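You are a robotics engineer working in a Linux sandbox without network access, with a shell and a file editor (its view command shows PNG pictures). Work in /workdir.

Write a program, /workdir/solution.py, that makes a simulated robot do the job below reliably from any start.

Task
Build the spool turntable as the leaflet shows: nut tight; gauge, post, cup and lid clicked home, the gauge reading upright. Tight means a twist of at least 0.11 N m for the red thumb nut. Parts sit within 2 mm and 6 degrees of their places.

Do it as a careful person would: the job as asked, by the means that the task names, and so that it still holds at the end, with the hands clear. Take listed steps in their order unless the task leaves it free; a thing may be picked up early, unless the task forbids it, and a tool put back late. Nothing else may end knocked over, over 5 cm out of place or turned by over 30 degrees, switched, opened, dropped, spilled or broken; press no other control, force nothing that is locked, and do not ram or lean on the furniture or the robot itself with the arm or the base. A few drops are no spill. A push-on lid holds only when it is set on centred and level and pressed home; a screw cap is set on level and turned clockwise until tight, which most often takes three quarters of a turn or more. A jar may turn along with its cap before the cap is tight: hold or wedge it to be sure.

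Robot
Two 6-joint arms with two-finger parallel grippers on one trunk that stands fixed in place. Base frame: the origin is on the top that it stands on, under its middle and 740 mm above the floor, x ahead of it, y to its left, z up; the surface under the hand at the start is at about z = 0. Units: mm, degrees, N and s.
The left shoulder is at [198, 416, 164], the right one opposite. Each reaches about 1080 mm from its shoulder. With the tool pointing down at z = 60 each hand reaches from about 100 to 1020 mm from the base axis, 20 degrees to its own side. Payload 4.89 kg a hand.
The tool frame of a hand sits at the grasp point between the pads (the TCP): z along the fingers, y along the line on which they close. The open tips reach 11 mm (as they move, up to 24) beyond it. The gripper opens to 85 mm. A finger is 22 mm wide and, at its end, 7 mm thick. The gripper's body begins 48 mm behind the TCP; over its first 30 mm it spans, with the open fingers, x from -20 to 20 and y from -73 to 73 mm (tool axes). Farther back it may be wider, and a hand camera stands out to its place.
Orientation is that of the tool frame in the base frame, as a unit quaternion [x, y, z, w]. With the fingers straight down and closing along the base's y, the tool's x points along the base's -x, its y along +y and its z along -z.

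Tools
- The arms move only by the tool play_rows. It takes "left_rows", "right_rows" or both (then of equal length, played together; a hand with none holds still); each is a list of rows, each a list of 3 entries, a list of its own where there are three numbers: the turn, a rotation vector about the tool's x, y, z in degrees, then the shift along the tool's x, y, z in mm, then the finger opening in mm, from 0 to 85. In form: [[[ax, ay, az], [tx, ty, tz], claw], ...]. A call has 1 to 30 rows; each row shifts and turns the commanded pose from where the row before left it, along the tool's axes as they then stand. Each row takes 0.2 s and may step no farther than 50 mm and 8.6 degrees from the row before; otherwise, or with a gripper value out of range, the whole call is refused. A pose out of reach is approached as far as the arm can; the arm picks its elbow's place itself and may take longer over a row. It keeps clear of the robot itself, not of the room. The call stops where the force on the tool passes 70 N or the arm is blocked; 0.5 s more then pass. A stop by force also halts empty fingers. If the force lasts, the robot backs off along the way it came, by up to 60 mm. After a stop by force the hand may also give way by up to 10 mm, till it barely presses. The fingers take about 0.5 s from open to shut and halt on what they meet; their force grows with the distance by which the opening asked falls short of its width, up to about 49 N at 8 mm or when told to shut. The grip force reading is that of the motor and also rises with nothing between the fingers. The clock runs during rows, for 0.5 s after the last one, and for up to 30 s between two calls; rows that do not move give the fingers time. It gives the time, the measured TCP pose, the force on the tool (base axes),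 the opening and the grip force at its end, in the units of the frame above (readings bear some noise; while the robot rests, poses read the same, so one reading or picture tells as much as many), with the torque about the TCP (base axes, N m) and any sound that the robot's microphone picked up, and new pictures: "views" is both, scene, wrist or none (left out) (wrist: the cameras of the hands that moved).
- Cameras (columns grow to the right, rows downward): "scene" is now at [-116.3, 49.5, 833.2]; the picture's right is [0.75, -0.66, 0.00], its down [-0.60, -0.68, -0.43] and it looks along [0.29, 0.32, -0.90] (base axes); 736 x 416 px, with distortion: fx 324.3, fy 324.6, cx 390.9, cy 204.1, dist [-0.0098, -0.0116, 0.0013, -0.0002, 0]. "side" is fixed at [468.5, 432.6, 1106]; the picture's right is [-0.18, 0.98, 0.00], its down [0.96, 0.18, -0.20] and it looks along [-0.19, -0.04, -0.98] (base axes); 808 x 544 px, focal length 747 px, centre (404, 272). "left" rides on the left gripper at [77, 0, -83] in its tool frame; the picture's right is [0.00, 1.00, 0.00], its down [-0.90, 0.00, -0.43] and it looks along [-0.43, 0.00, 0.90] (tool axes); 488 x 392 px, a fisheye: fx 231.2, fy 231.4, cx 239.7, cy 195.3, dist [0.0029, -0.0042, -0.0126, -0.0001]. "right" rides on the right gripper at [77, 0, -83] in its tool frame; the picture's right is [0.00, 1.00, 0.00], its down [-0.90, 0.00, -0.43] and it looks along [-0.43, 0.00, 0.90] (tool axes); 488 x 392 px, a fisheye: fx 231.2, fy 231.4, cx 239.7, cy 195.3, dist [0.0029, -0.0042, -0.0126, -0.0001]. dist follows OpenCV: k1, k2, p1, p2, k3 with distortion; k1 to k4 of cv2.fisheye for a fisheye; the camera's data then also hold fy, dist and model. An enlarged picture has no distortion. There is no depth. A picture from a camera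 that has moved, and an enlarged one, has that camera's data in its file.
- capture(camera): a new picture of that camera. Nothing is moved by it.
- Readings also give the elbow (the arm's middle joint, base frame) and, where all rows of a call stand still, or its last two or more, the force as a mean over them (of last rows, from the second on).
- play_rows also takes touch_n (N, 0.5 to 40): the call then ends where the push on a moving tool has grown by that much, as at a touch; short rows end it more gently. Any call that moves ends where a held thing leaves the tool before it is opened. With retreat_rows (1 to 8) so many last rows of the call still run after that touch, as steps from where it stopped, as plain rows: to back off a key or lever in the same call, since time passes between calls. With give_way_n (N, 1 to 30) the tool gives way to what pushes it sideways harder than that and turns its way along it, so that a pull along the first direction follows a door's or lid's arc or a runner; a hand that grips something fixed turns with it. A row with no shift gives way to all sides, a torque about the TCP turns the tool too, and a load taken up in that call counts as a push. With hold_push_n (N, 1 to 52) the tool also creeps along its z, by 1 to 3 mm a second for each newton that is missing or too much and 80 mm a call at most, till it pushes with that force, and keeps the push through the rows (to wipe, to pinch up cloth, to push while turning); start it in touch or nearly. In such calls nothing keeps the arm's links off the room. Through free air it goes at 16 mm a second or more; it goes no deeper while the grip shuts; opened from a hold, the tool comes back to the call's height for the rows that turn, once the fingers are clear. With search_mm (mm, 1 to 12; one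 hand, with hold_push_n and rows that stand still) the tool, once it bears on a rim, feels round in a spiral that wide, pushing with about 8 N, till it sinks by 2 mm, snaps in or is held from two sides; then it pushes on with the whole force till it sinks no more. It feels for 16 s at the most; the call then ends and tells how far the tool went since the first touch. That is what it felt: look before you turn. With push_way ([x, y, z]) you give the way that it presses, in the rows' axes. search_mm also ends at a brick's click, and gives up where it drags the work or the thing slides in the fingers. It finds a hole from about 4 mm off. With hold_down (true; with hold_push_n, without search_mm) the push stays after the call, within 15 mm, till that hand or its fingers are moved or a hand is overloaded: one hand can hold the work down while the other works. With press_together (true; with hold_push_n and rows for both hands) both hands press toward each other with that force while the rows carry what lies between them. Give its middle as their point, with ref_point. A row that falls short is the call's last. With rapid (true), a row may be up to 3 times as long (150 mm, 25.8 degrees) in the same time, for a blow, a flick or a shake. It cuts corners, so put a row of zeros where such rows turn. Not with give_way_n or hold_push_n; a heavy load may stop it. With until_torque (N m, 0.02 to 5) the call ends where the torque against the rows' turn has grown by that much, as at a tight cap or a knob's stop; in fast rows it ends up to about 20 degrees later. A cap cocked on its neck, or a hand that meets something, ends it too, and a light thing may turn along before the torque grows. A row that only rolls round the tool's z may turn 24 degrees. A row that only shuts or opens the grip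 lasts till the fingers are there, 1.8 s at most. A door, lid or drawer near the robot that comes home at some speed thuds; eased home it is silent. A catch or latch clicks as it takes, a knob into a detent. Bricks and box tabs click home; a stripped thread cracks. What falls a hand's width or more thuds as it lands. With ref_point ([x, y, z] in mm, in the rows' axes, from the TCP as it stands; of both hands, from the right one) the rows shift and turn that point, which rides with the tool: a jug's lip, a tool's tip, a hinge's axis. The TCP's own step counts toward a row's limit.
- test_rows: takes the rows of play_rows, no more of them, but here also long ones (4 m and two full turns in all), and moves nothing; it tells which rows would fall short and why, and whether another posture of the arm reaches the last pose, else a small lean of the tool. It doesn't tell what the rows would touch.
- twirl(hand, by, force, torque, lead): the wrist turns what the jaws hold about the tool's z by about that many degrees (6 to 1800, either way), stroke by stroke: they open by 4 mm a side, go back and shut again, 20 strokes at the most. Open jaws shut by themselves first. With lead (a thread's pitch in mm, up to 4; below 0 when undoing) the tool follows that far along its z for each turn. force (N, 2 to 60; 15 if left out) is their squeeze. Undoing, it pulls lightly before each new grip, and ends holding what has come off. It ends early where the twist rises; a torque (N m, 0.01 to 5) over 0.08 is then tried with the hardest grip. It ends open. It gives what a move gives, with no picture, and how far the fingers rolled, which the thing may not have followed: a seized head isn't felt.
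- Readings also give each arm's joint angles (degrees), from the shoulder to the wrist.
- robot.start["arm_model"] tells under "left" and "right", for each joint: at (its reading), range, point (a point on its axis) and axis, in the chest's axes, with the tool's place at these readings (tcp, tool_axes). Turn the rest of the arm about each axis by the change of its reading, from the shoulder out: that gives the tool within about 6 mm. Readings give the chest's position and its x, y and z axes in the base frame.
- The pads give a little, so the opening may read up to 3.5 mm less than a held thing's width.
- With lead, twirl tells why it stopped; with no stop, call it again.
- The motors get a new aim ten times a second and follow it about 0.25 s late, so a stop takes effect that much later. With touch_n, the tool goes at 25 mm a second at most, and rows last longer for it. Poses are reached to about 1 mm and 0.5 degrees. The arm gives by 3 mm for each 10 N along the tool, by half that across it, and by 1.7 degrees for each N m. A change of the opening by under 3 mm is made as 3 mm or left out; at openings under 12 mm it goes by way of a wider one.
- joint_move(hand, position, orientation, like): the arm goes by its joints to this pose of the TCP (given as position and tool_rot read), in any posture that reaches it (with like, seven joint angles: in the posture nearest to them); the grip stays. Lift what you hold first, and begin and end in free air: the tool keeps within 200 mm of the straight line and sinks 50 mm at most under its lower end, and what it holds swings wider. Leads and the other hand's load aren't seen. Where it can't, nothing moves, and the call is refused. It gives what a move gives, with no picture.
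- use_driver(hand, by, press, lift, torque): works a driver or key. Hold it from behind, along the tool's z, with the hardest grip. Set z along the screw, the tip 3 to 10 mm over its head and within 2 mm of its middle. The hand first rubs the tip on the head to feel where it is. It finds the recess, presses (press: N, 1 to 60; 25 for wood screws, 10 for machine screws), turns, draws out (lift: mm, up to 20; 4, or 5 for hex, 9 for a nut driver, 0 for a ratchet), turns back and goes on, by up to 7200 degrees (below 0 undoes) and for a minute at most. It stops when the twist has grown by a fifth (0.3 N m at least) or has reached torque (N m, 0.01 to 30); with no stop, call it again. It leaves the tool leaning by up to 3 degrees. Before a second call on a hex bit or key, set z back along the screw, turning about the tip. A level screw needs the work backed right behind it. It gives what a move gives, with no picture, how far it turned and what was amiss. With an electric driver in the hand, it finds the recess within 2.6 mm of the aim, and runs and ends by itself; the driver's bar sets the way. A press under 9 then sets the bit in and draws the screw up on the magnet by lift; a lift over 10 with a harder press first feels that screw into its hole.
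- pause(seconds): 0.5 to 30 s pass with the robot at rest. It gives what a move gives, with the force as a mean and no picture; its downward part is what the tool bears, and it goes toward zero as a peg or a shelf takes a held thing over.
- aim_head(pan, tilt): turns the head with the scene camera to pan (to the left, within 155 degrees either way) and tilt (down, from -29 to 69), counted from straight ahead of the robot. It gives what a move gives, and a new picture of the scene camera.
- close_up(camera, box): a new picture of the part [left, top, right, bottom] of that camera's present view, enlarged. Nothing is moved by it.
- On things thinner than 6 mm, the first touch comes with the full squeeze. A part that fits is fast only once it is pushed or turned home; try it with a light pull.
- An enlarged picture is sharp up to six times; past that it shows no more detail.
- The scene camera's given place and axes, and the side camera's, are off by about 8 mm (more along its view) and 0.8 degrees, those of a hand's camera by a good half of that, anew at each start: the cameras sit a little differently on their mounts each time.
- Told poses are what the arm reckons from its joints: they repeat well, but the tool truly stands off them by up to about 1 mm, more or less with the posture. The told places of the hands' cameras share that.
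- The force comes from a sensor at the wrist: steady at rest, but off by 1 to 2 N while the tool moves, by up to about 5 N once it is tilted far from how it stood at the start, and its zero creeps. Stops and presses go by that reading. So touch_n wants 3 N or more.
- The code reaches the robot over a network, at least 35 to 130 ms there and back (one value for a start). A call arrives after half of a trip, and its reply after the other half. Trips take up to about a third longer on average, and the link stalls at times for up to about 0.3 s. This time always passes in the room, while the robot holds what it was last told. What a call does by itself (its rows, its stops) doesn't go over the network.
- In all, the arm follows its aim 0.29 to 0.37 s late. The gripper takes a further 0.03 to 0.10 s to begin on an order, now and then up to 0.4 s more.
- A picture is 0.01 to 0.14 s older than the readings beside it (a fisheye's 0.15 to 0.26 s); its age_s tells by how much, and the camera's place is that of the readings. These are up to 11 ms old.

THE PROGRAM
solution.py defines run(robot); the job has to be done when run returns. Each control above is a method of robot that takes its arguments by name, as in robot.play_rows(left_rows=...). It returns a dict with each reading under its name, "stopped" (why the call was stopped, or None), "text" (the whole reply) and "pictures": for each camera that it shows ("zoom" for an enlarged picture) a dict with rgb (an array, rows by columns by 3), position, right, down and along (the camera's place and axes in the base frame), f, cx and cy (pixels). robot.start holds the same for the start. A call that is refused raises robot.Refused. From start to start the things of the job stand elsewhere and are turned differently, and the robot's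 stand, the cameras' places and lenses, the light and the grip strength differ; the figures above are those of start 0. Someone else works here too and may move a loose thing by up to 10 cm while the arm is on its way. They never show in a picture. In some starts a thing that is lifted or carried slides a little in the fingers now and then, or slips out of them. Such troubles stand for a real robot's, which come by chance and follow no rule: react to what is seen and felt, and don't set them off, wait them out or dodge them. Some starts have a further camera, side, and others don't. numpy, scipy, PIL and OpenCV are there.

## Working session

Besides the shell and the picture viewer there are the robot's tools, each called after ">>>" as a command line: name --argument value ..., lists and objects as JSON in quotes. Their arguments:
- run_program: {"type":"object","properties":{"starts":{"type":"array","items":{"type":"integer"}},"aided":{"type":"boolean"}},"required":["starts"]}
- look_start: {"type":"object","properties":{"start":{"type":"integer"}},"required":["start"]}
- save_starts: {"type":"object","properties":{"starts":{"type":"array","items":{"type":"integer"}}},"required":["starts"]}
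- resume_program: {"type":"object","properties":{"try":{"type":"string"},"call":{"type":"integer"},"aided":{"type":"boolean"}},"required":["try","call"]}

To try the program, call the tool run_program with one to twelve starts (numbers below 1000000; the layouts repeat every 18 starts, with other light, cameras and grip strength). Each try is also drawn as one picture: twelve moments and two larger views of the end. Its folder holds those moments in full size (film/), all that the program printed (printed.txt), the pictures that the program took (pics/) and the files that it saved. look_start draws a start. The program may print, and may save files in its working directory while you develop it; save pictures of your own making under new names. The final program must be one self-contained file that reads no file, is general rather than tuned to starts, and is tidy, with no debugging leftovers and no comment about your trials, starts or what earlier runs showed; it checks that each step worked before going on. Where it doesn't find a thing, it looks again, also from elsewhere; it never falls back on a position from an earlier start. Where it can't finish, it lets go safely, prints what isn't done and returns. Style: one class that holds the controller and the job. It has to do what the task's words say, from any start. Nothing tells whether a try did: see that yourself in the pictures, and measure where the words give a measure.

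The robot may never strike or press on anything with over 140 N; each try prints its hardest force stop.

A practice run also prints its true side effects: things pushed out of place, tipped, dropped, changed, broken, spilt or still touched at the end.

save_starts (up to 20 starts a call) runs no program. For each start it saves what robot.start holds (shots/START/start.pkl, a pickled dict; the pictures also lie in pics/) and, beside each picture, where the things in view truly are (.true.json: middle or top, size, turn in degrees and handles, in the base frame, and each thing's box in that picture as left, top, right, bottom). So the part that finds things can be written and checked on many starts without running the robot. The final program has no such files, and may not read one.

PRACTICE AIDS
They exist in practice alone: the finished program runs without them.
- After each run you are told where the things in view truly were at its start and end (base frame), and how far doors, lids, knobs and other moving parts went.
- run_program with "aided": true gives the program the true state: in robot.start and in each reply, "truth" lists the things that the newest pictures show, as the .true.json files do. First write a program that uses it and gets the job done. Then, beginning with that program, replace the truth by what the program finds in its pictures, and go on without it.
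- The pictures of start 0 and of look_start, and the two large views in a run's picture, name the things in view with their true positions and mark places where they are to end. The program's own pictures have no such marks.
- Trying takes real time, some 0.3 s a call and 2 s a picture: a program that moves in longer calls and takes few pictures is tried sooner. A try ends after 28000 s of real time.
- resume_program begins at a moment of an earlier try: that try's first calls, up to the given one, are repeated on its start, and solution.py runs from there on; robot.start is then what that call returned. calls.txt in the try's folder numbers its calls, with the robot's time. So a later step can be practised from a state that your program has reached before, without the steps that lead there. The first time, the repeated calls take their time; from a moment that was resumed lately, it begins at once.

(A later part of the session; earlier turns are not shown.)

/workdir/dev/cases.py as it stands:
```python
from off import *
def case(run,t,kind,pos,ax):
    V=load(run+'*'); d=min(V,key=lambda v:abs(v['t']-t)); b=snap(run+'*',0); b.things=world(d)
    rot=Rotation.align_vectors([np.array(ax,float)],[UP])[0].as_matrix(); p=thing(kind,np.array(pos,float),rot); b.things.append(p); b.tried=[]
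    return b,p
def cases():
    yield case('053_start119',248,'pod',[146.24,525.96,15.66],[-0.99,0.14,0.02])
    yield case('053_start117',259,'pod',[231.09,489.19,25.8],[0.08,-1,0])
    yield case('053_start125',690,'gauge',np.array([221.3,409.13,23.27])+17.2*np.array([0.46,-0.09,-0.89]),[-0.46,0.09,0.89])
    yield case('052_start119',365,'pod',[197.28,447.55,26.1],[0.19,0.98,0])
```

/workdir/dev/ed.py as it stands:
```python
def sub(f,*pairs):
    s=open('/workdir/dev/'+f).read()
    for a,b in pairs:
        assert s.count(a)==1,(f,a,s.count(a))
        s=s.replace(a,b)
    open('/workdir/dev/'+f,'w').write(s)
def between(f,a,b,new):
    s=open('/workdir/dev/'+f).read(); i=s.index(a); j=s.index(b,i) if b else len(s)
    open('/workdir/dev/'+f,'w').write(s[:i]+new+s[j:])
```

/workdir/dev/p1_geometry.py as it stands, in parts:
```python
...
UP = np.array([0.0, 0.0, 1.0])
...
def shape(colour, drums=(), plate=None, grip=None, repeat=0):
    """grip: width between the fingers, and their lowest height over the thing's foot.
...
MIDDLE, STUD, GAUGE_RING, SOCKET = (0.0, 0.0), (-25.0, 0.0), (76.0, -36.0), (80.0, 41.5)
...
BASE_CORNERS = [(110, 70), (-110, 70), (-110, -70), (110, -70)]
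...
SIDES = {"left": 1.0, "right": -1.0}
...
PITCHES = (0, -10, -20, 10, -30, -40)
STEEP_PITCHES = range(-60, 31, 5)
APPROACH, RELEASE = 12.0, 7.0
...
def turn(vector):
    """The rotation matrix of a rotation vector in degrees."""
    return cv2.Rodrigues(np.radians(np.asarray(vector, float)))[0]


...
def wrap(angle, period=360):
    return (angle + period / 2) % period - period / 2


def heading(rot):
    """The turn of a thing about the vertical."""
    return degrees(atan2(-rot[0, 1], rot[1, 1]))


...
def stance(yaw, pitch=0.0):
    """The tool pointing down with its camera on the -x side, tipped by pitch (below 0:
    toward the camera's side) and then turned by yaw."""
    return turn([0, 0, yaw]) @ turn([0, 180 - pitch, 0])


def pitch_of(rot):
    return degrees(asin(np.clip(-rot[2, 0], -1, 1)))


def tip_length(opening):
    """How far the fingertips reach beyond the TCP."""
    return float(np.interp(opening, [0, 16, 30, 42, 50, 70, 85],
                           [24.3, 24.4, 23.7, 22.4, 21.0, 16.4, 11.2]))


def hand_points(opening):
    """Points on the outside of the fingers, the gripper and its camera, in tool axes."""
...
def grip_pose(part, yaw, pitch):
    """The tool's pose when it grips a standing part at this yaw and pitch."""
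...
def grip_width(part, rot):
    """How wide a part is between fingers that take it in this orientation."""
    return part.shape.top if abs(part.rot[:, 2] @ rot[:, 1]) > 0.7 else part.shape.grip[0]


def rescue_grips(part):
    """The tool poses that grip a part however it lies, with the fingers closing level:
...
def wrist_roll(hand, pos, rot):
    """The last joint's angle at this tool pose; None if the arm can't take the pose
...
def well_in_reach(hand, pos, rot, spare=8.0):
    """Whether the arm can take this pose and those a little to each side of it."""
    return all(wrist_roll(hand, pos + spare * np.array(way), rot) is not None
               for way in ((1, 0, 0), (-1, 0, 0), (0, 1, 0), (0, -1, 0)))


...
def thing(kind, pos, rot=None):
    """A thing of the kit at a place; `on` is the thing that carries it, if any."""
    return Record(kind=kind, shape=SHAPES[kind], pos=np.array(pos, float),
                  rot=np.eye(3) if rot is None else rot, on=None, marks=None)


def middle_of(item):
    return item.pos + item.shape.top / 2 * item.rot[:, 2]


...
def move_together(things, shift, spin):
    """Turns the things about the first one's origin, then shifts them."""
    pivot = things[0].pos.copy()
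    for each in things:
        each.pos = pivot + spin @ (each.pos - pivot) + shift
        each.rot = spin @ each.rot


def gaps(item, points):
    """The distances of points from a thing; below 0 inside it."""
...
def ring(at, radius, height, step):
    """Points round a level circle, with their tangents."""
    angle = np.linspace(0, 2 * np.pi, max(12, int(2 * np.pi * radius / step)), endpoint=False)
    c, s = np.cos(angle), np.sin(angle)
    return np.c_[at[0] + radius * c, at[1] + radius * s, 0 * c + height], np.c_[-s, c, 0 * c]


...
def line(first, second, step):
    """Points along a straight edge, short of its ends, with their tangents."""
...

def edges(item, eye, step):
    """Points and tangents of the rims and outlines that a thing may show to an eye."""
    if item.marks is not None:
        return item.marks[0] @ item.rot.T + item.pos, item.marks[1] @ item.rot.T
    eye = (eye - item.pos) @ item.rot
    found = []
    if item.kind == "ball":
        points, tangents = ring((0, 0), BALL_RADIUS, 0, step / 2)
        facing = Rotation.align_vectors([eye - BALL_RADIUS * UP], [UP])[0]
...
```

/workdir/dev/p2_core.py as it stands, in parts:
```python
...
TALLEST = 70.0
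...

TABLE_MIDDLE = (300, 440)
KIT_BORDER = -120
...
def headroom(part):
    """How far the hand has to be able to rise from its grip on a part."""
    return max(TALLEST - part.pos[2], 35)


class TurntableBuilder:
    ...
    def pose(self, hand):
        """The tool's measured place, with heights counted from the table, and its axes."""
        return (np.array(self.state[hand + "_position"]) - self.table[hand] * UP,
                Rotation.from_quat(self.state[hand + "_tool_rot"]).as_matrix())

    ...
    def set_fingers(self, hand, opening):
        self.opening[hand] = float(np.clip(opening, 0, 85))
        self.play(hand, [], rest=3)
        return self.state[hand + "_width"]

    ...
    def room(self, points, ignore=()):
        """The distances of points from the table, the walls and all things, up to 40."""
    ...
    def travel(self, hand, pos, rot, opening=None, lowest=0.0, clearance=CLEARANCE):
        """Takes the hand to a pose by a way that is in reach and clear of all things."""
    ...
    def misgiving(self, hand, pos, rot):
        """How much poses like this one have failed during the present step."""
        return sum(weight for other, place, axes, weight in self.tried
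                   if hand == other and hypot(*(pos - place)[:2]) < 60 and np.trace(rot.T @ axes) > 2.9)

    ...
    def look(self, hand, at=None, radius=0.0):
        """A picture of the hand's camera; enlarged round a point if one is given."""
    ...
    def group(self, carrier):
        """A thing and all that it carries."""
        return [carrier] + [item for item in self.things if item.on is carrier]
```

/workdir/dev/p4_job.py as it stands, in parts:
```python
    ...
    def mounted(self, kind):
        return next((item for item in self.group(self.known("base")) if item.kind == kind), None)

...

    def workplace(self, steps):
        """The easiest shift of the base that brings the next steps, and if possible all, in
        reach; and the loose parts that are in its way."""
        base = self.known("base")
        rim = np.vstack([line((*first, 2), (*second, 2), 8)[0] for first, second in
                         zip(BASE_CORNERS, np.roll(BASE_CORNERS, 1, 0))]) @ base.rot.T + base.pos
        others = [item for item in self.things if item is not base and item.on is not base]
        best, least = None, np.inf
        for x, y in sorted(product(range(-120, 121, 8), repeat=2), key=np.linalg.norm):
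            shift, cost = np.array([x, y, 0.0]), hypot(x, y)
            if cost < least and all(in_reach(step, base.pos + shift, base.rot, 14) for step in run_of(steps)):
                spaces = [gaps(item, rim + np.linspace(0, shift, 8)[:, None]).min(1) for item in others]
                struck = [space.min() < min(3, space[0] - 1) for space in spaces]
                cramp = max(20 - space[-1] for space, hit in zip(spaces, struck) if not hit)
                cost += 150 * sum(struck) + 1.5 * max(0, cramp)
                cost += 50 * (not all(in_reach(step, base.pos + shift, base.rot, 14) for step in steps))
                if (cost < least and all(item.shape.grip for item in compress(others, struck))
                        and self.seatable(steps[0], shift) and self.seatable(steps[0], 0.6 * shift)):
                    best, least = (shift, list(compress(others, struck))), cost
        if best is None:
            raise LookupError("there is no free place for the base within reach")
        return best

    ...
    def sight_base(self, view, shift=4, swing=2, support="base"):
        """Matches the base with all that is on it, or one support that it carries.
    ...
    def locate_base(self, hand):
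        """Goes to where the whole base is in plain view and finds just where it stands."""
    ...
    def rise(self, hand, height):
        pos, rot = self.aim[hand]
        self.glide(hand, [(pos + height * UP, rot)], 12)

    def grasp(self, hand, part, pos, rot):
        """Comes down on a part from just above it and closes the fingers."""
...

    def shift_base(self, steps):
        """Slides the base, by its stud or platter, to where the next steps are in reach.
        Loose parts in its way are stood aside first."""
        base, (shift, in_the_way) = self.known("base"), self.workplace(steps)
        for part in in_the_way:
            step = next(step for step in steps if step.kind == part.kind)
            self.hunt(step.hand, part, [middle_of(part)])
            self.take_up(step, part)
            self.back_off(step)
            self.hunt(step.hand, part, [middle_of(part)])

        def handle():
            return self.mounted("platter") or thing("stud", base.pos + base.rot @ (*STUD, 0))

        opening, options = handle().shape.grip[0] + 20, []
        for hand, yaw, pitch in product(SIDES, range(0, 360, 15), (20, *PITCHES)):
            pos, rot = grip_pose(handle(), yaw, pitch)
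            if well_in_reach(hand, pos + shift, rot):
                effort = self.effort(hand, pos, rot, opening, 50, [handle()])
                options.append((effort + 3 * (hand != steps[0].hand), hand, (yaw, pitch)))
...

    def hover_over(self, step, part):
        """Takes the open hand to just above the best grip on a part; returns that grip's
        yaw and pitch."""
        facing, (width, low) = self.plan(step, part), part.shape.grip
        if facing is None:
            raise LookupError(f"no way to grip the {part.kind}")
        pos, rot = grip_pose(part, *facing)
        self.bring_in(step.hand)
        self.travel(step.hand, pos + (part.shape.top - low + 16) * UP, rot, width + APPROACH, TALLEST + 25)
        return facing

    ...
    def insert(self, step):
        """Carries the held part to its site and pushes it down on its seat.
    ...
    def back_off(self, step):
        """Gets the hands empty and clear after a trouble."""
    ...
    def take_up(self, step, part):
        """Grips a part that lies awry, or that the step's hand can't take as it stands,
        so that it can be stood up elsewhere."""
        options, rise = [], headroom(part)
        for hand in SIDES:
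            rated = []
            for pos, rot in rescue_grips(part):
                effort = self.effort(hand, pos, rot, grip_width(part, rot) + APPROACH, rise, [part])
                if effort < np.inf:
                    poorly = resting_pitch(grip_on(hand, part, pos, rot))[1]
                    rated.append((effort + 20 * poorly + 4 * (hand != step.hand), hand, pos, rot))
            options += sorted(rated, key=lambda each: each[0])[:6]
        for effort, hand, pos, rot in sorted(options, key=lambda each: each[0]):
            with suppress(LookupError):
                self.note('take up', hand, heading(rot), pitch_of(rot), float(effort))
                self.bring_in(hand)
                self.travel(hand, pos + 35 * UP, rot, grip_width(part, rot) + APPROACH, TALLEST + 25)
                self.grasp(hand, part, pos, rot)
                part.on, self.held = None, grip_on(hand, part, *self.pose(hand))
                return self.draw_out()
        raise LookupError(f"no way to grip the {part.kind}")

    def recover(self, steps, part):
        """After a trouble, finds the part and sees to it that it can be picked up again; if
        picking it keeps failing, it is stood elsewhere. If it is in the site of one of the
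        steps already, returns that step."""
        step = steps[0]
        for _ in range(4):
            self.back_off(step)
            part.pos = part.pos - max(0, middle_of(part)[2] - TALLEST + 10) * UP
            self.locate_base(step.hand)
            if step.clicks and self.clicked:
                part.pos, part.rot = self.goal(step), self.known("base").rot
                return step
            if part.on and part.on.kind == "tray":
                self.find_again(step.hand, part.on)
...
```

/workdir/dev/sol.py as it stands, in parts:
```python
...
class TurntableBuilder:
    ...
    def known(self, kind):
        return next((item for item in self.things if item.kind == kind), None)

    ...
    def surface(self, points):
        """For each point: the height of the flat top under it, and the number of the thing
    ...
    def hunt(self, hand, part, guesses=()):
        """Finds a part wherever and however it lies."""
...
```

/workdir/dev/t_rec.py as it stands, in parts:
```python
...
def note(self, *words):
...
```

```bash
cd /workdir/dev; cat p3_find.py
```

```text
    def known(self, kind):
        return next((item for item in self.things if item.kind == kind), None)

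    def fit_on_table(self, view, subjects, shift, swing=0.0):
        """Matches things that stand upright, within a shift and a turn. A loose cage or
        gauge may be turned any way."""
        first = subjects[0]
        if first.kind in ("cage", "gauge") and first.on is None:
            self.match([view], subjects, ON_TABLE, (shift, shift))
            trials = [thing(first.kind, first.pos, turn([0, 0, yaw]) @ first.rot)
                      for yaw in range(0, min(180, first.shape.repeat), 20)]
            first.rot = max(trials, key=lambda each: self.match(
                [view], [each], ON_TABLE_TURNING, (1.5, 1.5, 12))).rot
            if first.kind == "gauge" and figures_on_top(view, first) < 0:
                first.rot = turn([0, 0, 180]) @ first.rot
            shift, swing = 1.5, 2
        if swing and first.shape.repeat:
            return self.match([view], subjects, ON_TABLE_TURNING, (shift, shift, swing))
        return self.match([view], subjects, ON_TABLE, (shift, shift))

    def has_room(self, item):
        """Whether a thing could stand where it seems to, beside the known ones."""
        inner = min(item.shape.plate.half) if item.shape.reach > 60 else item.shape.reach
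        points = np.vstack([ring(item.pos, share * inner, 1, 8)[0] for share in (0.1, 0.7)])
        return all(gaps(other, points).min() > 0 for other in self.things)

    def spot(self, subjects, views, around, reach):
        """Moves a thing, with all it carries, to its best sighting round a point.
        Returns whether there is a good one."""
        first = subjects[0]
        guesses = [(suits, place, view) for view in views
                   for suits, place in likely_places(view, first.kind, around, reach)
                   if self.has_room(place)]
        best, least = None, 0.3
        for suits, place, view in sorted(guesses, key=lambda guess: -guess[0])[:10]:
            for half_turn in (0, 180) if first.kind == "base" else (0,):
                copies = [Record(**vars(item)) for item in subjects]
                move_together(copies, place.pos - first.pos,
                              turn([0, 0, half_turn]) @ place.rot @ first.rot.T)
                score = self.fit_on_table(view, copies, max(12, first.shape.reach / 9), 7)
                score *= self.colour_share(view, copies) * np.sqrt(suits)
                if score > least and self.has_room(copies[0]):
                    best, least = copies[0], score
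        self.note('spot', first.kind, least, best.pos if best else None)
        if best:
            move_together(subjects, best.pos - first.pos, best.rot @ first.rot.T)
        return best is not None

    def overlook(self, hand, places):
        """Pictures from above the places, each given as x, y and the tool's yaw."""
        self.bring_in(hand)
        views = []
        for x, y, yaw in places:
            with suppress(LookupError):
                self.travel(hand, np.array([x, y, 285.0]), stance(yaw), 85, TALLEST + 60)
                views.append(self.look(hand))
        return views

    def take_stock(self, views, kinds):
        """Adds the things of these kinds that the views show; returns the kinds not found."""
        missing = []
        for kind in kinds:
            item = thing(kind, np.zeros(3))
            around, reach = ((520, 450), 100) if kind == "leaflet" else (TABLE_MIDDLE, 480)
            if self.spot([item], views, around, reach):
                self.things.append(item)
                if kind == "leaflet":
                    self.walls[0] = item.pos[0] + 130
            else:
                missing.append(kind)
        return missing

    def search(self, hand, kinds, views=()):
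        """Finds things of these kinds in the views, or else from further lookouts."""
        missing = self.take_stock(views, kinds) if views else kinds
        for each in sorted(SIDES, key=lambda name: name != hand):
            for places in (LOOKOUTS[each][3:], LOOKOUTS[each][:3]):
                if missing:
                    missing = self.take_stock(self.overlook(each, places), missing)
        for kind in missing:
            if kind in ("leaflet", "base", "tray"):
                raise LookupError(f"the {kind} is not to be seen")
            self.hunt(hand, thing(kind, (*TABLE_MIDDLE, 0)))

    def find_again(self, hand, item):
        """Finds a thing that is no longer where it was, with all that it carries."""
        subjects = self.group(item)
        self.things = [other for other in self.things if all(other is not each for each in subjects)]
        try:
            for each in sorted(SIDES, key=lambda name: name != hand):
                for place in sorted(LOOKOUTS[each], key=lambda at: hypot(*(item.pos[:2] - at[:2]))):
                    if self.spot(subjects, self.overlook(each, [place]), item.pos, 140):
                        return
            raise LookupError(f"the {item.kind} is not to be seen")
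        finally:
            self.things += subjects

    def survey(self):
        """Calibrates both cameras and finds the whole kit."""
        views = []
        for hand, kind in (("right", "gauge"), ("left", "cage")):
            views += self.overlook(hand, LOOKOUTS[hand][:3])
            del self.things[len(FIXTURES):]
            self.take_stock(views, ["leaflet"])
            self.search(hand, [kind], views)
            for tries_left in (2, 1, 0):
                self.bring_in(hand)
                if self.calibrate(hand, self.known(kind)):
                    break
                if not tries_left:
                    raise RuntimeError(f"the {hand} camera could not be calibrated")
                self.find_again(hand, self.known(kind))
            for view in views:
                mount_view(view, self.mount[view.hand])
        del self.things[len(FIXTURES):]
        self.search("left", KIT, views)
        tray = self.known("tray")
        for seat in TRAY_SEATS:
            ball = thing("ball", tray.pos + tray.rot @ (*seat, tray.shape.plate.top))
            ball.on = tray
            self.things.append(ball)

    def face(self, hand, point, swing, pitch, distance):
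        """Takes the hand to look along the tool at a point, as nearly as may be from the
        side, slope and distance that are asked."""
        facing = degrees(atan2(point[1] - 420 * SIDES[hand], point[0] - 60))
        points = hand_points(85)
        changes = product((0, 15, -15, 30, -30, 50, -50, 80, -80, 120, -120),
                          (0, -10, 10, -20, -30), (0, 25, 60))
        for more_swing, more_pitch, further in sorted(changes, key=lambda c: np.abs(c) @ (1, 2.5, 0.6)):
            rot = stance(facing + swing + more_swing, pitch + more_pitch)
            pos = point - (distance + further) * rot[:, 2]
            swept = points @ rot.T + pos
            sight_line = np.linspace(pos + rot @ CAMERA_AT, np.array([*point[:2], TALLEST + 35]), 12)
            if (well_in_reach(hand, pos, rot) and self.misgiving(hand, pos, rot) < 20
                    and swept[:, 2].min() > TALLEST
                    and self.room(swept).min() > 25 and self.room(sight_line).min() > 15):
                with suppress(LookupError):
                    return self.travel(hand, pos, rot, 85, TALLEST + 35)
        raise LookupError(f"the {hand} hand cannot get a view")

    def calibrate(self, hand, mark):
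        """Finds how the camera sits on the hand, and the table's height, from several
        views of one part. Returns whether all the views agree."""
        start, top = mark.pos.copy(), mark.shape.drums[0].top * UP
        sightings, guess = [], np.zeros(9)

        def misses(guess):
            for view, _ in sightings:
                mount_view(view, guess[:6])
            return np.ravel([seen - (start + top + guess[6:] - view.eye) @ view.axes
                             for view, seen in sightings])

        for wish in CALIBRATION_VIEWS:
            self.face(hand, start + mark.shape.top * UP, *wish)
            view = self.look(hand, middle_of(mark), mark.shape.reach + 18)
            if not sightings:
                self.fit_on_table(view, [mark], 16)
            self.match([view], [mark], IN_SPACE, (10, 10, 14))
            score = self.match([view], [mark], IN_SPACE_TURNING, (1.5, 1.5, 4, 3))
            self.note('calibrate', score, mark.pos, heading(mark.rot))
            if score < 0.5:
                break
            sightings.append((view, (mark.pos + top - view.eye) @ view.axes))
            now = misses(guess)
            slopes = np.array([100 * (now - misses(guess + nudge)) for nudge in np.eye(9) / 100])
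            guess = np.linalg.solve(slopes @ slopes.T + np.diag((SIGHTING_SPREAD / CALIBRATION_SPREAD) ** 2),
                                    slopes @ (now + guess @ slopes))
            self.mount[hand], mark.pos = guess[:6], start + guess[6:]
        mark.pos[2] = 0.0
        self.note('mount', guess, np.abs(misses(guess)).reshape(-1, 3).max(1))
        if len(sightings) < len(CALIBRATION_VIEWS) or np.abs(misses(guess)).max() > 7 * SIGHTING_SPREAD:
            self.mount[hand] = np.zeros(6)
            return False
        self.table[hand] += guess[8]
        self.aim[hand] = (self.aim[hand][0] - guess[8] * UP, self.aim[hand][1])
        return True

    # ----------------------------------------------------------------------- finding a lost part

    def surface(self, points):
        """For each point: the height of the flat top under it, and the number of the thing
        that this belongs to (-1 for the table)."""
        heights, owners = np.zeros(points.shape[:-1]), np.full(points.shape[:-1], -1)
        for number, item in enumerate(self.things):
            if item.kind in ("base", "tray", *DISCS):
                local, form = ((points - item.pos) @ item.rot)[..., :2], item.shape
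                if form.plate:
                    tops = [((np.abs(local) < form.plate.half).all(-1), form.plate.top)]
                else:
                    solid = np.all([np.linalg.norm(local - d.at, axis=-1) >= d.bore for d in form.drums], 0)
                    tops = [(solid & (np.linalg.norm(local, axis=-1) < d.radius), d.top) for d in form.drums]
                for inside, top in tops:
                    higher = inside & (heights < item.pos[2] + top)
                    heights[higher], owners[higher] = item.pos[2] + top, number
        return heights, owners

    def in_the_open(self, view, points):
        """Which points are in sight with no known thing even near the line to them."""
        seen = self.in_sight(view, points, []) & (points[:, 1] > KIT_BORDER)
        for height in (3, 8, 14, 21, 30, 40, 52, 66):
            rays = view.eye - points[seen]
            seen[seen] = self.room(points[seen] + rays * height / rays[:, 2:]) > 2.5
        for ball in (item for item in self.things if item.kind == "ball"):
            rays = points[seen] - view.eye
            aside = np.cross(rays, middle_of(ball) - view.eye)
            seen[seen] = np.linalg.norm(aside, axis=1) > (BALL_RADIUS + 3) * np.linalg.norm(rays, axis=1)
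        return seen

    def strangers(self, view, part, around, reach, cell=2.0):
        """The middles of the patches round a point that no known thing explains and that
        might be this part, the likeliest first."""
        form, steps = part.shape, np.arange(-reach, reach, cell)
        ground = np.dstack([*np.meshgrid(around[0] + steps, around[1] + steps), np.zeros((len(steps),) * 2)])
        ground[..., 2], owners = self.surface(ground)
        outer, height = hypot(form.reach, form.top / 2) + 5, min(form.reach, form.top / 2)
        if part.kind == "ball":
            ground += BALL_RADIUS * UP
            seen, scores = self.in_the_open(view, ground.reshape(-1, 3)), np.zeros(owners.shape)
            scores.flat[seen] = shine(view, ground.reshape(-1, 3)[seen]) - 1.15 if seen.any() else 0
        else:
            pixels = project(view, ground)
            seen = self.in_the_open(view, ground.reshape(-1, 3) + 0.2 * UP).reshape(owners.shape)
            suits = sample(colour_mask(view, form.colour), pixels) * seen
            light = sample(view.soft.max(2) ** 2, pixels)
            for number in np.unique(owners[seen & (owners >= 0)]):
                cells = seen & (owners == number)
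                if suits[cells].mean() > 0.6:
                    suits[cells] = light[cells] > 1.5 * np.median(light[cells])
            if form.colour == "grey":
                cells = seen & (owners < 0)
                suits[cells] = 1 - sample(colour_mask(view, "mat"), pixels)[cells]
            offsets = np.arange(-(outer + 10) // cell, (outer + 10) // cell + 1) * cell
            radii = np.hypot(*np.meshgrid(offsets, offsets))
            inside, rim = (cv2.filter2D(suits, -1, mask / mask.sum(), borderType=cv2.BORDER_CONSTANT)
                           for mask in (radii < 0.85 * form.reach, (radii > outer) & (radii < outer + 10)))
            scores, rays = inside * (1 - 1.5 * rim), view.eye - ground
            ground += rays * height / rays[..., 2:]
        found = []
        while len(found) < 10 and scores.max() > 0.2:
            row, column = np.unravel_index(scores.argmax(), scores.shape)
            found.append(ground[row, column])
            self.note('stranger', found[-1], float(scores.max()))
            cv2.circle(scores, (int(column), int(row)), int(outer / cell), 0, -1)
        return found

    def likeness(self, views, part, score):
        """An edge score, marked down if the part lacks its colour or cuts into its floor."""
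        points = skin(part.shape) @ part.rot.T + part.pos
        sunk = (self.surface(points)[0] - points[:, 2]).clip(0).mean() + max(0, -2 - points[:, 2].min())
        points += 0.3 * (middle_of(part) - points)
        shares = [sample(colour_mask(view, part.shape.colour), project(view, points)[None]).mean()
                  for view in views]
        return score * min(1, 2.5 * np.mean(shares)) - 0.05 * sunk

    def feel_for(self, hand, ball):
        """Whether the shut fingertips meet a ball in a pocket. Seen from aside, the race that
        shows in an empty pocket looks much the same."""
        poses = []
        for yaw, pitch in product(range(0, 360, 45), PITCHES):
            tip, rot = ball.pos + (8 + 11 * abs(sin(radians(pitch)))) * UP, stance(yaw, pitch)
            poses.append((tip - tip_length(0) * rot[:, 2], rot))
        efforts = [self.effort(hand, *pose, 0, TALLEST) for pose in poses]
        if min(efforts) == np.inf:
            raise LookupError("the pocket is out of reach")
        pos, rot = poses[np.argmin(efforts)]
        self.travel(hand, pos + 22 * UP, rot, 0, TALLEST + 25)
        met = self.play(hand, [(pos, rot)], pace=2, rest=2, touch_n=4)
        self.note('felt for', bool(met), self.pose(hand)[0] - pos)
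        self.rise(hand, 22)
        return met is not None

    def look_from_two_sides(self, hand, part, point):
        views = []
        for swing in (-45, 45):
            self.face(hand, point, swing, 0, 75)
            views.append(self.look(hand, point, hypot(part.shape.reach, part.shape.top / 2) + 18))
        return views

    def make_out_ball(self, hand, ball, guess):
        """Whether a ball lies near a point; if so, finds just where."""
        views = self.look_from_two_sides(hand, ball, guess)
        middle = (self.strangers(views[-1], ball, guess, 12, 0.5) or [guess])[0]
        ball.pos, ball.rot = middle - BALL_RADIUS * UP, np.eye(3)
        self.match(views, [ball], IN_SPACE, (4, 4, 4))
        ball.pos[2] = self.surface(ball.pos[None])[0][0]
        score = self.match(views, [ball], ON_TABLE, (2, 2))
        self.note('made out', ball.kind, score, ball.pos, [shine(view, ball.pos[None] + 8 * UP) for view in views])
        for pocket in (self.goal(step) for step in self.undone() if step.kind == "ball"):
            if hypot(*(ball.pos - pocket)[:2]) < 6:
                ball.pos = pocket
                return self.feel_for(hand, ball)
        return score > 0.2 and all(gleams(view, ball) for view in views)

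    def best_lie(self, views, part, guess):
        """Matches a part near a point from all the ways it may have fallen; keeps the best."""
        results, floor = [], self.surface(guess[None])[0][0]
        for spin in ways_to_fall(part.kind):
            part.rot = turn(spin)
            part.pos = guess - part.shape.top / 2 * part.rot[:, 2]
            if any(spin):
                part.pos[2] = max(part.pos[2], floor - (skin(part.shape) @ part.rot[2]).min())
            self.match(views, [part], IN_SPACE, (14, 14, 14))
            if not any(spin):
                self.fit_on_table(views[-1], [part], 2)
            score = self.match(views, [part], tipping(part), (3, 3, 3, 18, 18))
            results.append((self.likeness(views, part, score), part.pos, part.rot))
        score, part.pos, part.rot = max(results, key=lambda each: each[0] + 0.08 * (tilt_of(each[2]) < 6))
        self.note('made out', part.kind, score, part.pos, part.rot[:, 2], sorted({(round(float(r[0]), 2), 10 * round(tilt_of(r[2]) / 10)) for r in results})[::-1][:5])
        return score

    def make_out(self, hand, part, guess):
        """Whether a part lies near a point; if so, finds just where and how. Some parts look
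        a little like their empty sites, so where they cut into a thing the likeness must be clear."""
        if part.kind == "ball":
            return self.make_out_ball(hand, part, guess)
        for _ in range(2):
            views = self.look_from_two_sides(hand, part, guess)
            score = self.best_lie(views, part, guess)
            if score < 0.2 or np.linalg.norm(middle_of(part) - guess) < 12 + part.shape.reach / 4:
                break
            guess = middle_of(part)
        other = turned_over(part)
        if (part.kind in REVERSIBLE and part.rot[2, 2] < 0 or part.kind in TELLTALES
                and sum(telltale(view, other) - telltale(view, part) for view in views) > 0):
            part.pos, part.rot = other.pos, other.rot
            self.note('turned over')
        if tilt_of(part.rot) < 6:
            part.rot = np.eye(3)
            self.fit_on_table(views[-1], [part], 2)
        cutting = self.room(skin(part.shape) @ part.rot.T + part.pos).min() < -1
        return score > (0.52 if cutting and part.kind in LIKE_THEIR_SITES else 0.33)

    def leads(self, hand, part, guesses):
        """Points at which to look for a part, each with the hand that is to look: the guesses,
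        odd patches round its last known place, and then those anywhere on the table."""
        last = part.pos
        for hand in sorted(SIDES, key=lambda name: name != hand):
            for place in [-40, 50] + sorted(LOOKOUTS[hand], key=lambda at: hypot(*(last[:2] - at[:2]))):
                with suppress(LookupError):
                    if place in LOOKOUTS[hand]:
                        view, reach, around = self.overlook(hand, [place])[0], 280, place
                    else:
                        self.bring_in(hand)
                        self.face(hand, last * [1, 1, 0], place, -10, 150)
                        view, reach, around = self.look(hand), 190, last
                    self.note('outlook', hand, place)
                    patches = [at for at in self.strangers(view, part, around, reach)
                               if self.room(at[None])[0] > -4]
                    yield from ((hand, point) for point in [*guesses, *patches])

    def hunt(self, hand, part, guesses=()):
        """Finds a part wherever and however it lies."""
        last, tried = (part.pos, part.rot), []
        self.things = [item for item in self.things if item is not part]
        try:
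            for hand, point in self.leads(hand, part, guesses):
                if all(np.linalg.norm(point - other) > 10 for other in tried):
                    with suppress(LookupError):
                        if self.make_out(hand, part, point) and all(
                                hypot(*(middle_of(twin) - middle_of(part))[:2]) > part.shape.reach
                                for twin in self.things if twin.kind == part.kind):
                            floor = self.surface(skin(part.shape) + part.pos)[0].max()
                            if not tilt_of(part.rot) and abs(part.pos[2] - floor) < 4:
                                part.pos[2] = floor
                            return
                        tried.append(point)
            raise LookupError(f"the {part.kind} is not to be seen")
        except self.troubles:
            part.pos, part.rot = last
            raise
        finally:
            self.things.append(part)

    def note(self, *words):
        pass
```

```bash
cd /workdir; cp -r dev dev_bak8; cd dev; cat ed.py; cat t_drop3.py; echo ----; cat t_drop.py; echo ----; cat t_run.py | head -40; cat final.py
```

```text
def sub(f,*pairs):
    s=open('/workdir/dev/'+f).read()
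    for a,b in pairs:
        assert s.count(a)==1,(f,a,s.count(a))
        s=s.replace(a,b)
    open('/workdir/dev/'+f,'w').write(s)
def between(f,a,b,new):
    s=open('/workdir/dev/'+f).read(); i=s.index(a); j=s.index(b,i) if b else len(s)
    open('/workdir/dev/'+f,'w').write(s[:i]+new+s[j:])

# drops the grey parts a little beside their sites, so that the site stays empty
import random
DROPS = None
SEED = 0
_come_down = TurntableBuilder.come_down
def come_down(self, hand, pos, rot, height, point):
    global DROPS
    if DROPS is None:
        rng = random.Random(int(self.robot.start['pictures']['left']['rgb'].sum()) + SEED)
        DROPS = {n: (rng.uniform(0, 360), rng.uniform(8, 32) if rng.random() < 0.75 else 0) for n in (0, 1, 2, 3, 4, 11, 12, 13, 14, 15, 16, 17) if rng.random() < (0.8 if n in (0, 1, 2, 12, 13) else 0.3)}
    if self.held and self.number in DROPS:
        way, far = DROPS.pop(self.number)
        here = self.aim[hand][0]
        self.play(hand, [(here + turn([0, 0, way]) @ (far, 0, 2), rot)], pace=4, touch_n=5, rest=2)
        self.set_fingers(hand, min(85, self.state[hand + '_width'] + 8))
        TROUBLES_IN.append((self.number, round(far)))
        raise RuntimeError(f"the {self.let_go().kind} slipped INJECTED {far:.0f} mm aside")
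    return _come_down(self, hand, pos, rot, height, point)
TurntableBuilder.come_down = come_down
TROUBLES_IN = []
_dump = dump
def dump():
    print('dropped at steps', TROUBLES_IN); _dump()
----

import random
DROPS = None
CHANCE = 0.5
SEED = 0
_glide = TurntableBuilder.glide
def glide(self, hand, path, pace=40.0):
    global DROPS
    if DROPS is None:
        rng = random.Random(int(self.robot.start['pictures']['left']['rgb'].sum()) + SEED)
        DROPS = {n: rng.uniform(0.15, 1.0) for n in range(18) if rng.random() < CHANCE * (0.6 if 5 <= n <= 10 else 1)}
    if self.held and pace == 16 and self.number in DROPS:
        share = DROPS.pop(self.number)
        poses, steps = [self.aim[hand]] + list(path), []
        for (pos, rot), (next_pos, next_rot) in zip(poses, poses[1:]):
            spin = turn_between(rot, next_rot)
            count = int(max(np.linalg.norm(next_pos - pos) / pace, np.linalg.norm(spin) / 8)) + 1
            steps += [(pos + (next_pos - pos) * k / count, rot @ turn(spin * k / count)) for k in range(1, count + 1)]
        k = int(share * (len(steps) - 1)); steps = (steps + [steps[-1]] * 3)[:k + 3]
        if len(steps) > 30:
            self.play(hand, steps[:-30], pace=50); k -= len(steps) - 30; steps = steps[-30:]
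        rows = self.rows(hand, steps)
        for row in rows[k:]: row[2] = float(min(85, self.state[hand + '_width'] + 8))
        self.call('play_rows', **{hand + '_rows': rows}); self.aim[hand] = steps[-1]; self.opening[hand] = rows[-1][2]
        TROUBLES_IN.append(self.number)
        raise RuntimeError(f"the {self.let_go().kind} slipped INJECTED {share:.2f}")
    return _glide(self, hand, path, pace)
TurntableBuilder.glide = glide
TROUBLES_IN = []
_dump = dump
def dump():
    print('dropped at steps', TROUBLES_IN); _dump()
----

SNAPS = {}
def snap(self, number):
    d = {k: v for k, v in vars(self).items() if k not in ('robot', 'state', 'troubles', 'survey')}
    d['lens'] = {h: {k: (v if k != 'rgb' else np.zeros(v.shape[:2] + (0,))) for k, v in l.items()} for h, l in self.lens.items()}
    for t in self.things: t.shape = None
    SNAPS[number] = (COUNT[0], pickle.dumps(d))
    for t in self.things: t.shape = SHAPES[t.kind]
    self.note('STEP', number, STEPS[number].kind if number < len(STEPS) else '')
    if number >= STOP: raise SystemExit
    self.number = number; self.began = self.state['time_s']
TurntableBuilder.snap = snap
RESUME = None
LATE = 0
STOP = 99
def run(robot):
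    try:
        if RESUME:
            import base64
            b = TurntableBuilder.__new__(TurntableBuilder)
            vars(b).update(pickle.loads(base64.b64decode(RESUME[2]))); b.robot, b.state = Spy(robot), robot.start
            b.troubles = (RuntimeError, LookupError, robot.Refused)
            COUNT[0] = RESUME[1]; b.__dict__.setdefault("walls", np.array([610., 1020.])); b.clicked = False; b.tried = []; b.vain_picks = 0
            if LATE: b.aim = {h: b.pose(h) for h in SIDES}; COUNT[0] = LATE
            for t in b.things: t.shape = SHAPES[t.kind]; t.marks = None
            if 'steps' not in vars(b):
                b.steps = [Record(**vars(s), part=None) for s in STEPS]
                for s in b.steps[:RESUME[0]]: s.part = min((t for t in b.things if t.kind == s.kind and t.on is b.known('base')), key=lambda t: np.linalg.norm(t.pos - b.goal(s)))
            b.survey = lambda: None
            b.run()
        else:
            b = TurntableBuilder(robot)
            b.run()
    except SystemExit as e: print('EXIT', e)
    except Exception as e:
        import traceback; LOG.append(traceback.format_exc()); print('FAILED', repr(e)[:200])
    finally:
        print('troubles:', TROUBLES, 'cpu', round(time.process_time()))
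        dump(); pickle.dump(SNAPS, open('snaps.pkl', 'wb'))
# writes the stripped program to the given path and lists unused names
import ast,glob,re,sys
s=''.join(open(f).read() for f in sorted(glob.glob('/workdir/dev/p[0-9]_*.py')))
L=s.split('\n'); drop=set()
for n in ast.walk(ast.parse(s)):
    if isinstance(n,ast.Expr) and isinstance(n.value,ast.Call) and isinstance(n.value.func,ast.Attribute) and n.value.func.attr in('note','snap'): drop|=set(range(n.lineno-1,n.end_lineno))
    if isinstance(n,ast.FunctionDef) and n.name=='note': drop|=set(range(n.lineno-2,n.end_lineno))
s='\n'.join(l for k,l in enumerate(L) if k not in drop)
s=s.replace('except self.troubles as trouble:','except self.troubles:')
s=re.sub(r'\n\n\n+(    [#d])',r'\n\n\1',s); s=re.sub(r'\n{4,}','\n\n\n',s).rstrip()+'\n'
s=s.replace('        stopped = self.play(hand, [(pos + shift, rot)], pace=5','        self.play(hand, [(pos + shift, rot)], pace=5')
open(sys.argv[1],'w').write(s); t=ast.parse(s)
loads={n.id for n in ast.walk(t) if isinstance(n,ast.Name) and isinstance(n.ctx,ast.Load)}|{n.attr for n in ast.walk(t) if isinstance(n,ast.Attribute) and isinstance(n.ctx,ast.Load)}
for n in ast.walk(t):
    if isinstance(n,ast.FunctionDef):
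        if n.name not in loads and n.name!='__init__': print('unused function',n.name)
        used={m.id for m in ast.walk(n) if isinstance(m,ast.Name) and isinstance(m.ctx,ast.Load)}
        for v in {m.id for m in ast.walk(n) if isinstance(m,ast.Name) and isinstance(m.ctx,ast.Store)}|{a.arg for a in n.args.args}:
            if v not in used and v not in('_','self'): print('unused local',n.name,v)
    if isinstance(n,(ast.Import,ast.ImportFrom)):
        for a in n.names:
            if (a.asname or a.name) not in loads: print('unused import',a.name)
for n in t.body:
    if isinstance(n,ast.Assign):
        for m in ast.walk(n.targets[0]):
            if isinstance(m,ast.Name) and m.id not in loads: print('unused constant',m.id)
print(s.count('\n'),'lines; over 110 wide:',[k+1 for k,l in enumerate(s.split('\n')) if len(l)>110])
```

```bash
cd /workdir/dev; cat > /tmp/e1.py <<'EOF'
import sys; sys.path.insert(0,'/workdir/dev')
from ed import *
sub('p1_geometry.py',('''def edges(item, eye, step):''','''def footprint(item):
    """Points round the foot of the base, or of a round part."""
    if item.kind != "base":
        return ring(item.pos, item.shape.reach, 2, 8)[0]
    sides = zip(BASE_CORNERS, np.roll(BASE_CORNERS, 1, 0))
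    return np.vstack([line((*first, 2), (*second, 2), 8)[0] for first, second in sides]) @ item.rot.T + item.pos


def edges(item, eye, step):'''))
sub('p4_job.py',
('''    def workplace(self, steps):
''','''    def sweep(self, item, shift, others):
        """Which of the others a thing would strike if slid by a shift, and how far it would
        end from each."""
        rims = footprint(item) + np.linspace(0, shift, 8)[:, None]
        spaces = np.array([gaps(other, rims).min(1) for other in others])
        return spaces.min(1) < np.minimum(3, spaces[:, 0] - 1), spaces[:, -1]

    def workplace(self, steps):
'''),
('''        rim = np.vstack([line((*first, 2), (*second, 2), 8)[0] for first, second in
                         zip(BASE_CORNERS, np.roll(BASE_CORNERS, 1, 0))]) @ base.rot.T + base.pos
''',''),
('''                spaces = [gaps(item, rim + np.linspace(0, shift, 8)[:, None]).min(1) for item in others]
                struck = [space.min() < min(3, space[0] - 1) for space in spaces]
                cramp = max(20 - space[-1] for space, hit in zip(spaces, struck) if not hit)
                cost += 150 * sum(struck) + 1.5 * max(0, cramp)
''','''                struck, spaces = self.sweep(base, shift, others)
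                cost += 150 * sum(struck) + 1.5 * max(0, 20 - spaces[~struck].min())
'''))
between('p4_job.py','    def shift_base(self, steps):','    def hover_over(','''    def slide(self, item, shift, favoured):
        """Slides a part over the table, or the base by its stud or platter."""
        def handle():
            if item.kind != "base":
                return item
            return self.mounted("platter") or thing("stud", item.pos + item.rot @ (*STUD, 0))

        opening, options = handle().shape.grip[0] + 20, []
        for hand, yaw, pitch in product(SIDES, range(0, 360, 15), (20, *PITCHES)):
            pos, rot = grip_pose(handle(), yaw, pitch)
            if well_in_reach(hand, pos + shift, rot):
                effort = self.effort(hand, pos, rot, opening, 50, [handle()])
                options.append((effort + 3 * (hand != favoured), hand, (yaw, pitch)))
        effort, hand, facing = min(options, default=(np.inf, None, None))
        self.note('shift', item.kind, shift, hand, facing, float(effort))
        if effort == np.inf:
            raise LookupError(f"the {item.kind} is out of reach")
        self.locate_base(hand)
        pos, rot = grip_pose(handle(), *facing)
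        self.travel(hand, pos + 45 * UP, rot, opening, TALLEST + 25)
        if item.kind == "base" and not self.sight_base(self.look(hand)):
            raise RuntimeError("the base was moved")
        pos, rot = grip_pose(handle(), *facing)
        self.grasp(hand, handle(), pos, rot)
        stopped = self.play(hand, [(pos + shift, rot)], pace=5, rest=2, touch_n=25)
        move_together(self.group(item), (self.pose(hand)[0] - pos) * [1, 1, 0], np.eye(3))
        self.note('shifted', stopped, np.array(self.state[hand + "_ft_force"]))
        self.set_fingers(hand, opening)
        self.rise(hand, 45)

    def shift_base(self, steps):
        """Slides the base to where the next steps are in reach. Loose parts in its way are
        stood aside first."""
        shift, in_the_way = self.workplace(steps)
        for part in in_the_way:
            step = next(step for step in steps if step.kind == part.kind)
            self.hunt(step.hand, part, [middle_of(part)])
            self.take_up(step, part)
            self.back_off(step)
            self.hunt(step.hand, part, [middle_of(part)])
        self.slide(self.known("base"), shift, steps[0].hand)

''')
sub('p4_job.py',
('''                if effort < np.inf:
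                    poorly''','''                if effort < np.inf and self.misgiving(hand, pos, rot) < 4:
                    poorly'''),
('''    def recover(self, steps, part):''','''    def open_up(self, step, part):
        """Makes room round a part that can't be gripped where it lies. If it lies on a thing,
        both are slid toward open ground; else its nearest neighbour is slid away from it."""
        self.tried, middle = [], middle_of(part)
        owner = self.surface(middle[None])[1][0]
        riding = owner >= 0 and self.things[owner].kind != "tray"
        near = self.things[owner] if riding else min(
            (each for each in self.things if each.shape.grip and each.kind != "ball" and each is not part),
            key=lambda each: gaps(each, middle))
        item = near.on or near
        others = [each for each in self.things
                  if each is not item and each.on is not item and not (riding and each is part)]
        options = []
        for length, angle in product((20, 40, 60, 80), range(0, 360, 15)):
            shift = turn([0, 0, angle]) @ (length, 0, 0)
            struck, spaces = self.sweep(item, shift, others)
            gain = -np.linalg.norm((middle + shift)[:2] - OPEN_GROUND) if riding else min(
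                gaps(item, middle - shift), part.shape.span + 30)
            if not struck.any():
                options.append((0.1 * length + max(0, 20 - spaces.min()) - gain, shift))
        if not options:
            raise LookupError(f"no way to grip the {part.kind}")
        before = item.pos.copy()
        self.slide(item, min(options, key=lambda each: each[0])[1], step.hand)
        part.pos = part.pos + riding * (item.pos - before)

    def recover(self, steps, part):'''),
('''            self.take_up(step, part)
        raise RuntimeError''','''            try:
                self.take_up(step, part)
            except LookupError:
                self.open_up(step, part)
        raise RuntimeError'''),
('''        step = steps[0]
        for _ in range(4):''','''        step = steps[0]
        for _ in range(5):'''))
sub('p2_core.py',('TABLE_MIDDLE = (300, 440)','TABLE_MIDDLE, OPEN_GROUND = (300, 440), (380, 440)'))
EOF
python3 /tmp/e1.py && ./build.sh t_rec.py t_run.py t_drop3.py && cat > /tmp/o3.py <<'EOF'
import sys; sys.path.insert(0,'/workdir/dev')
from cases import *
def grips(b,p):
    out=[]
    for hand in SIDES:
        out.append(sorted({(round(heading(rot)),round(pitch_of(rot))) for pos,rot in rescue_grips(p) if b.effort(hand,pos,rot,grip_width(p,rot)+APPROACH,headroom(p),[p])<np.inf}))
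    return [len(o) for o in out]
for b,p in cases():
    print('=====',p.kind,middle_of(p),'base',b.known('base').pos,grips(b,p))
    b.note=lambda *w: print('   ',*w)
    b.locate_base=lambda h:None; b.travel=lambda *a,**k:None; b.sight_base=lambda v:True; b.look=lambda h:None; b.grasp=lambda *a:None; b.set_fingers=lambda *a:None; b.rise=lambda *a:None
    def play(hand,path,**k): b.pose=lambda h:path[-1]
    b.play=play
    for k in range(2):
        t=time.time()
        try: b.open_up(b.steps[0],p)
        except LookupError as e: print('   ',e)
        print('   after',middle_of(p),grips(b,p),round(time.time()-t,1))
EOF
python3 /tmp/o3.py
```

```text
===== pod [126.44 528.76  16.06] base [250.09 422.68   0.  ] [0, 0]
    shift race [40.  0.  0.] left (15, -40) inf
    the race is out of reach
   after [126.44 528.76  16.06] [0, 0] 0.3
    shift race [40.  0.  0.] left (15, -40) inf
    the race is out of reach
   after [126.44 528.76  16.06] [0, 0] 0.3
===== pod [232.68 469.25  25.8 ] base [271.78 414.85   0.  ] [0, 2]
    shift base [ 51.96 -30.     0.  ] left (15, -10) 2.9209959338975917
    shifted None [0. 0. 0.]
   after [284.65 439.25  25.8 ] [15, 16] 1.1
    shift base [  5.18 -19.32   0.  ] left (30, 0) 2.0213480215139294
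    shifted None [0. 0. 0.]
   after [289.82 419.94  25.8 ] [15, 16] 1.3
===== gauge [225.28 408.35  15.57] base [312.01 438.15   0.  ] [0, 0]
    shift base [ 34.64 -20.     0.  ] left (45, 0) 2.05167002875443
    shifted None [0. 0. 0.]
   after [225.28 408.35  15.57] [0, 0] 0.7
    shift base [  5.18 -19.32   0.  ] left (30, 0) 2.018710403883947
    shifted None [0. 0. 0.]
   after [225.28 408.35  15.57] [0, 0] 0.8
===== pod [201.09 467.18  26.1 ] base [249.92 422.82   0.  ] [6, 7]
    shift base [ 57.96 -15.53   0.  ] left (15, -20) 3.582807125174682
    shifted None [0. 0. 0.]
   after [259.04 451.66  26.1 ] [20, 18] 0.9
    shift base [-10.    17.32   0.  ] left (30, 0) 2.056534349297567
    shifted None [0. 0. 0.]
   after [249.04 468.98  26.1 ] [16, 4] 1.0
```

```bash
cd /workdir/dev; cat > /tmp/o4.py <<'EOF'
import sys; sys.path.insert(0,'/workdir/dev')
from cases import *
C=list(cases())
b,p=C[0]
r=b.known('race'); print('race',r.pos,'pod',middle_of(p),p.rot[:,2])
for hand in SIDES:
  for yaw in range(0,360,15):
    for pitch in (20,*PITCHES,-50):
        pos,rot=grip_pose(r,yaw,pitch)
        if wrist_roll(hand,pos,rot) is None: continue
        pts=hand_points(50); rooms=b.room(pts@rot.T+pos,[r]); rooms2=b.room(hand_points(40)@rot.T+pos,[r])
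        print(hand,yaw,pitch,round(rooms.min(),1),round(rooms2.min(),1),pts[rooms.argmin()],wrist_roll(hand,pos+50*UP,rot) is not None,well_in_reach(hand,pos+[40,0,0],rot))
b,p=C[2]
move_together(b.group(b.known('base')),np.array([35,-20,0.]),np.eye(3))
p.rot=np.eye(3); p.pos=np.array([223,408,0.])
for hand in SIDES:
    print(hand,sorted({(round(heading(rot)),round(pitch_of(rot))) for pos,rot in rescue_grips(p) if b.effort(hand,pos,rot,grip_width(p,rot)+APPROACH,headroom(p),[p])<np.inf}))
EOF
python3 /tmp/o4.py
```

```text
race [ 87.69 544.58   0.  ] pod [126.44 528.76  16.06] [-0.99  0.14  0.02]
left 30 -40 -5.6 -2.6 [-11. -33.   4.] True True
left 30 -50 -6.8 -5.5 [-11. -33.   4.] True True
left 45 -40 -8.8 -5.1 [-11. -33.   4.] True True
left 45 -50 -9.8 -5.5 [-11. -33.   4.] True True
left 60 -40 -6.2 -2.9 [ -5.5 -32.3  13. ] True True
left 60 -50 -6.4 -2.7 [ -5.5 -32.3  13. ] True True
left 75 -40 -6.0 -2.0 [  0.  -32.3  21. ] True True
left 75 -50 -6.0 -1.8 [  0.  -32.3  21. ] True True
left 90 -50 -5.5 -3.1 [  5.5 -32.3  21. ] True True
left 105 -50 -1.3 -2.3 [ 11. -25.  21.] True False
left [(-60, -40), (-30, -40), (-30, -30), (0, -40), (0, -30), (30, -40), (180, 20)]
right [(-150, 0), (-150, 10), (-90, -40), (-90, -30), (-60, -40), (-60, -30), (-60, -20), (-60, -10), (-30, -40), (-30, -30), (-30, -20), (-30, -10), (0, -40), (0, -30), (0, -20), (30, -10), (30, 0), (120, 10), (120, 20), (150, 0), (150, 10), (150, 20), (180, 0), (180, 10), (180, 20)]
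```

```bash
cd /workdir/dev; cat > /tmp/o5.py <<'EOF'
import sys; sys.path.insert(0,'/workdir/dev')
from cases import *
C=list(cases())
b,p=C[0]
axis=p.rot[:,2]; toward=degrees(atan2(axis[1],axis[0]))
for hand in SIDES:
 for yaw in toward+np.arange(0,360,90):
  for pitch in STEEP_PITCHES:
    out=[]
    for depth in (4.5,2,0,-2,-4):
        inside = depth / (cos(radians(pitch)) + abs(sin(radians(pitch))))
        rot = stance(yaw, pitch)
        point = np.sign(pitch) * (11 - inside), 0, tip_length(grip_width(p, rot)) - inside
        pos=middle_of(p)-rot@point
        if wrist_roll(hand,pos,rot) is None: continue
        pts=hand_points(grip_width(p,rot)+APPROACH); rooms=b.room(pts@rot.T+pos,[p])
        out.append((depth,round(float(rooms.min()),1),round(float(b.effort(hand,pos,rot,grip_width(p,rot)+APPROACH,headroom(p),[p])),1)))
    if out: print(hand,round(wrap(yaw)),pitch,out)
EOF
python3 /tmp/o5.py
```

```text
left 82 -60 [(4.5, -1.4, inf), (2, 1.1, 6.1), (0, 3.1, 6.1), (-2, 5.1, 6.1), (-4, 7.1, 6.1)]
left 82 -55 [(4.5, -1.2, inf), (2, 1.3, 5.8), (0, 3.3, 5.8), (-2, 5.3, 5.8), (-4, 7.3, 5.8)]
left 82 -50 [(4.5, -1.1, inf), (2, 1.4, 5.4), (0, 3.4, 5.4), (-2, 5.4, 5.4), (-4, 7.4, 5.4)]
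```

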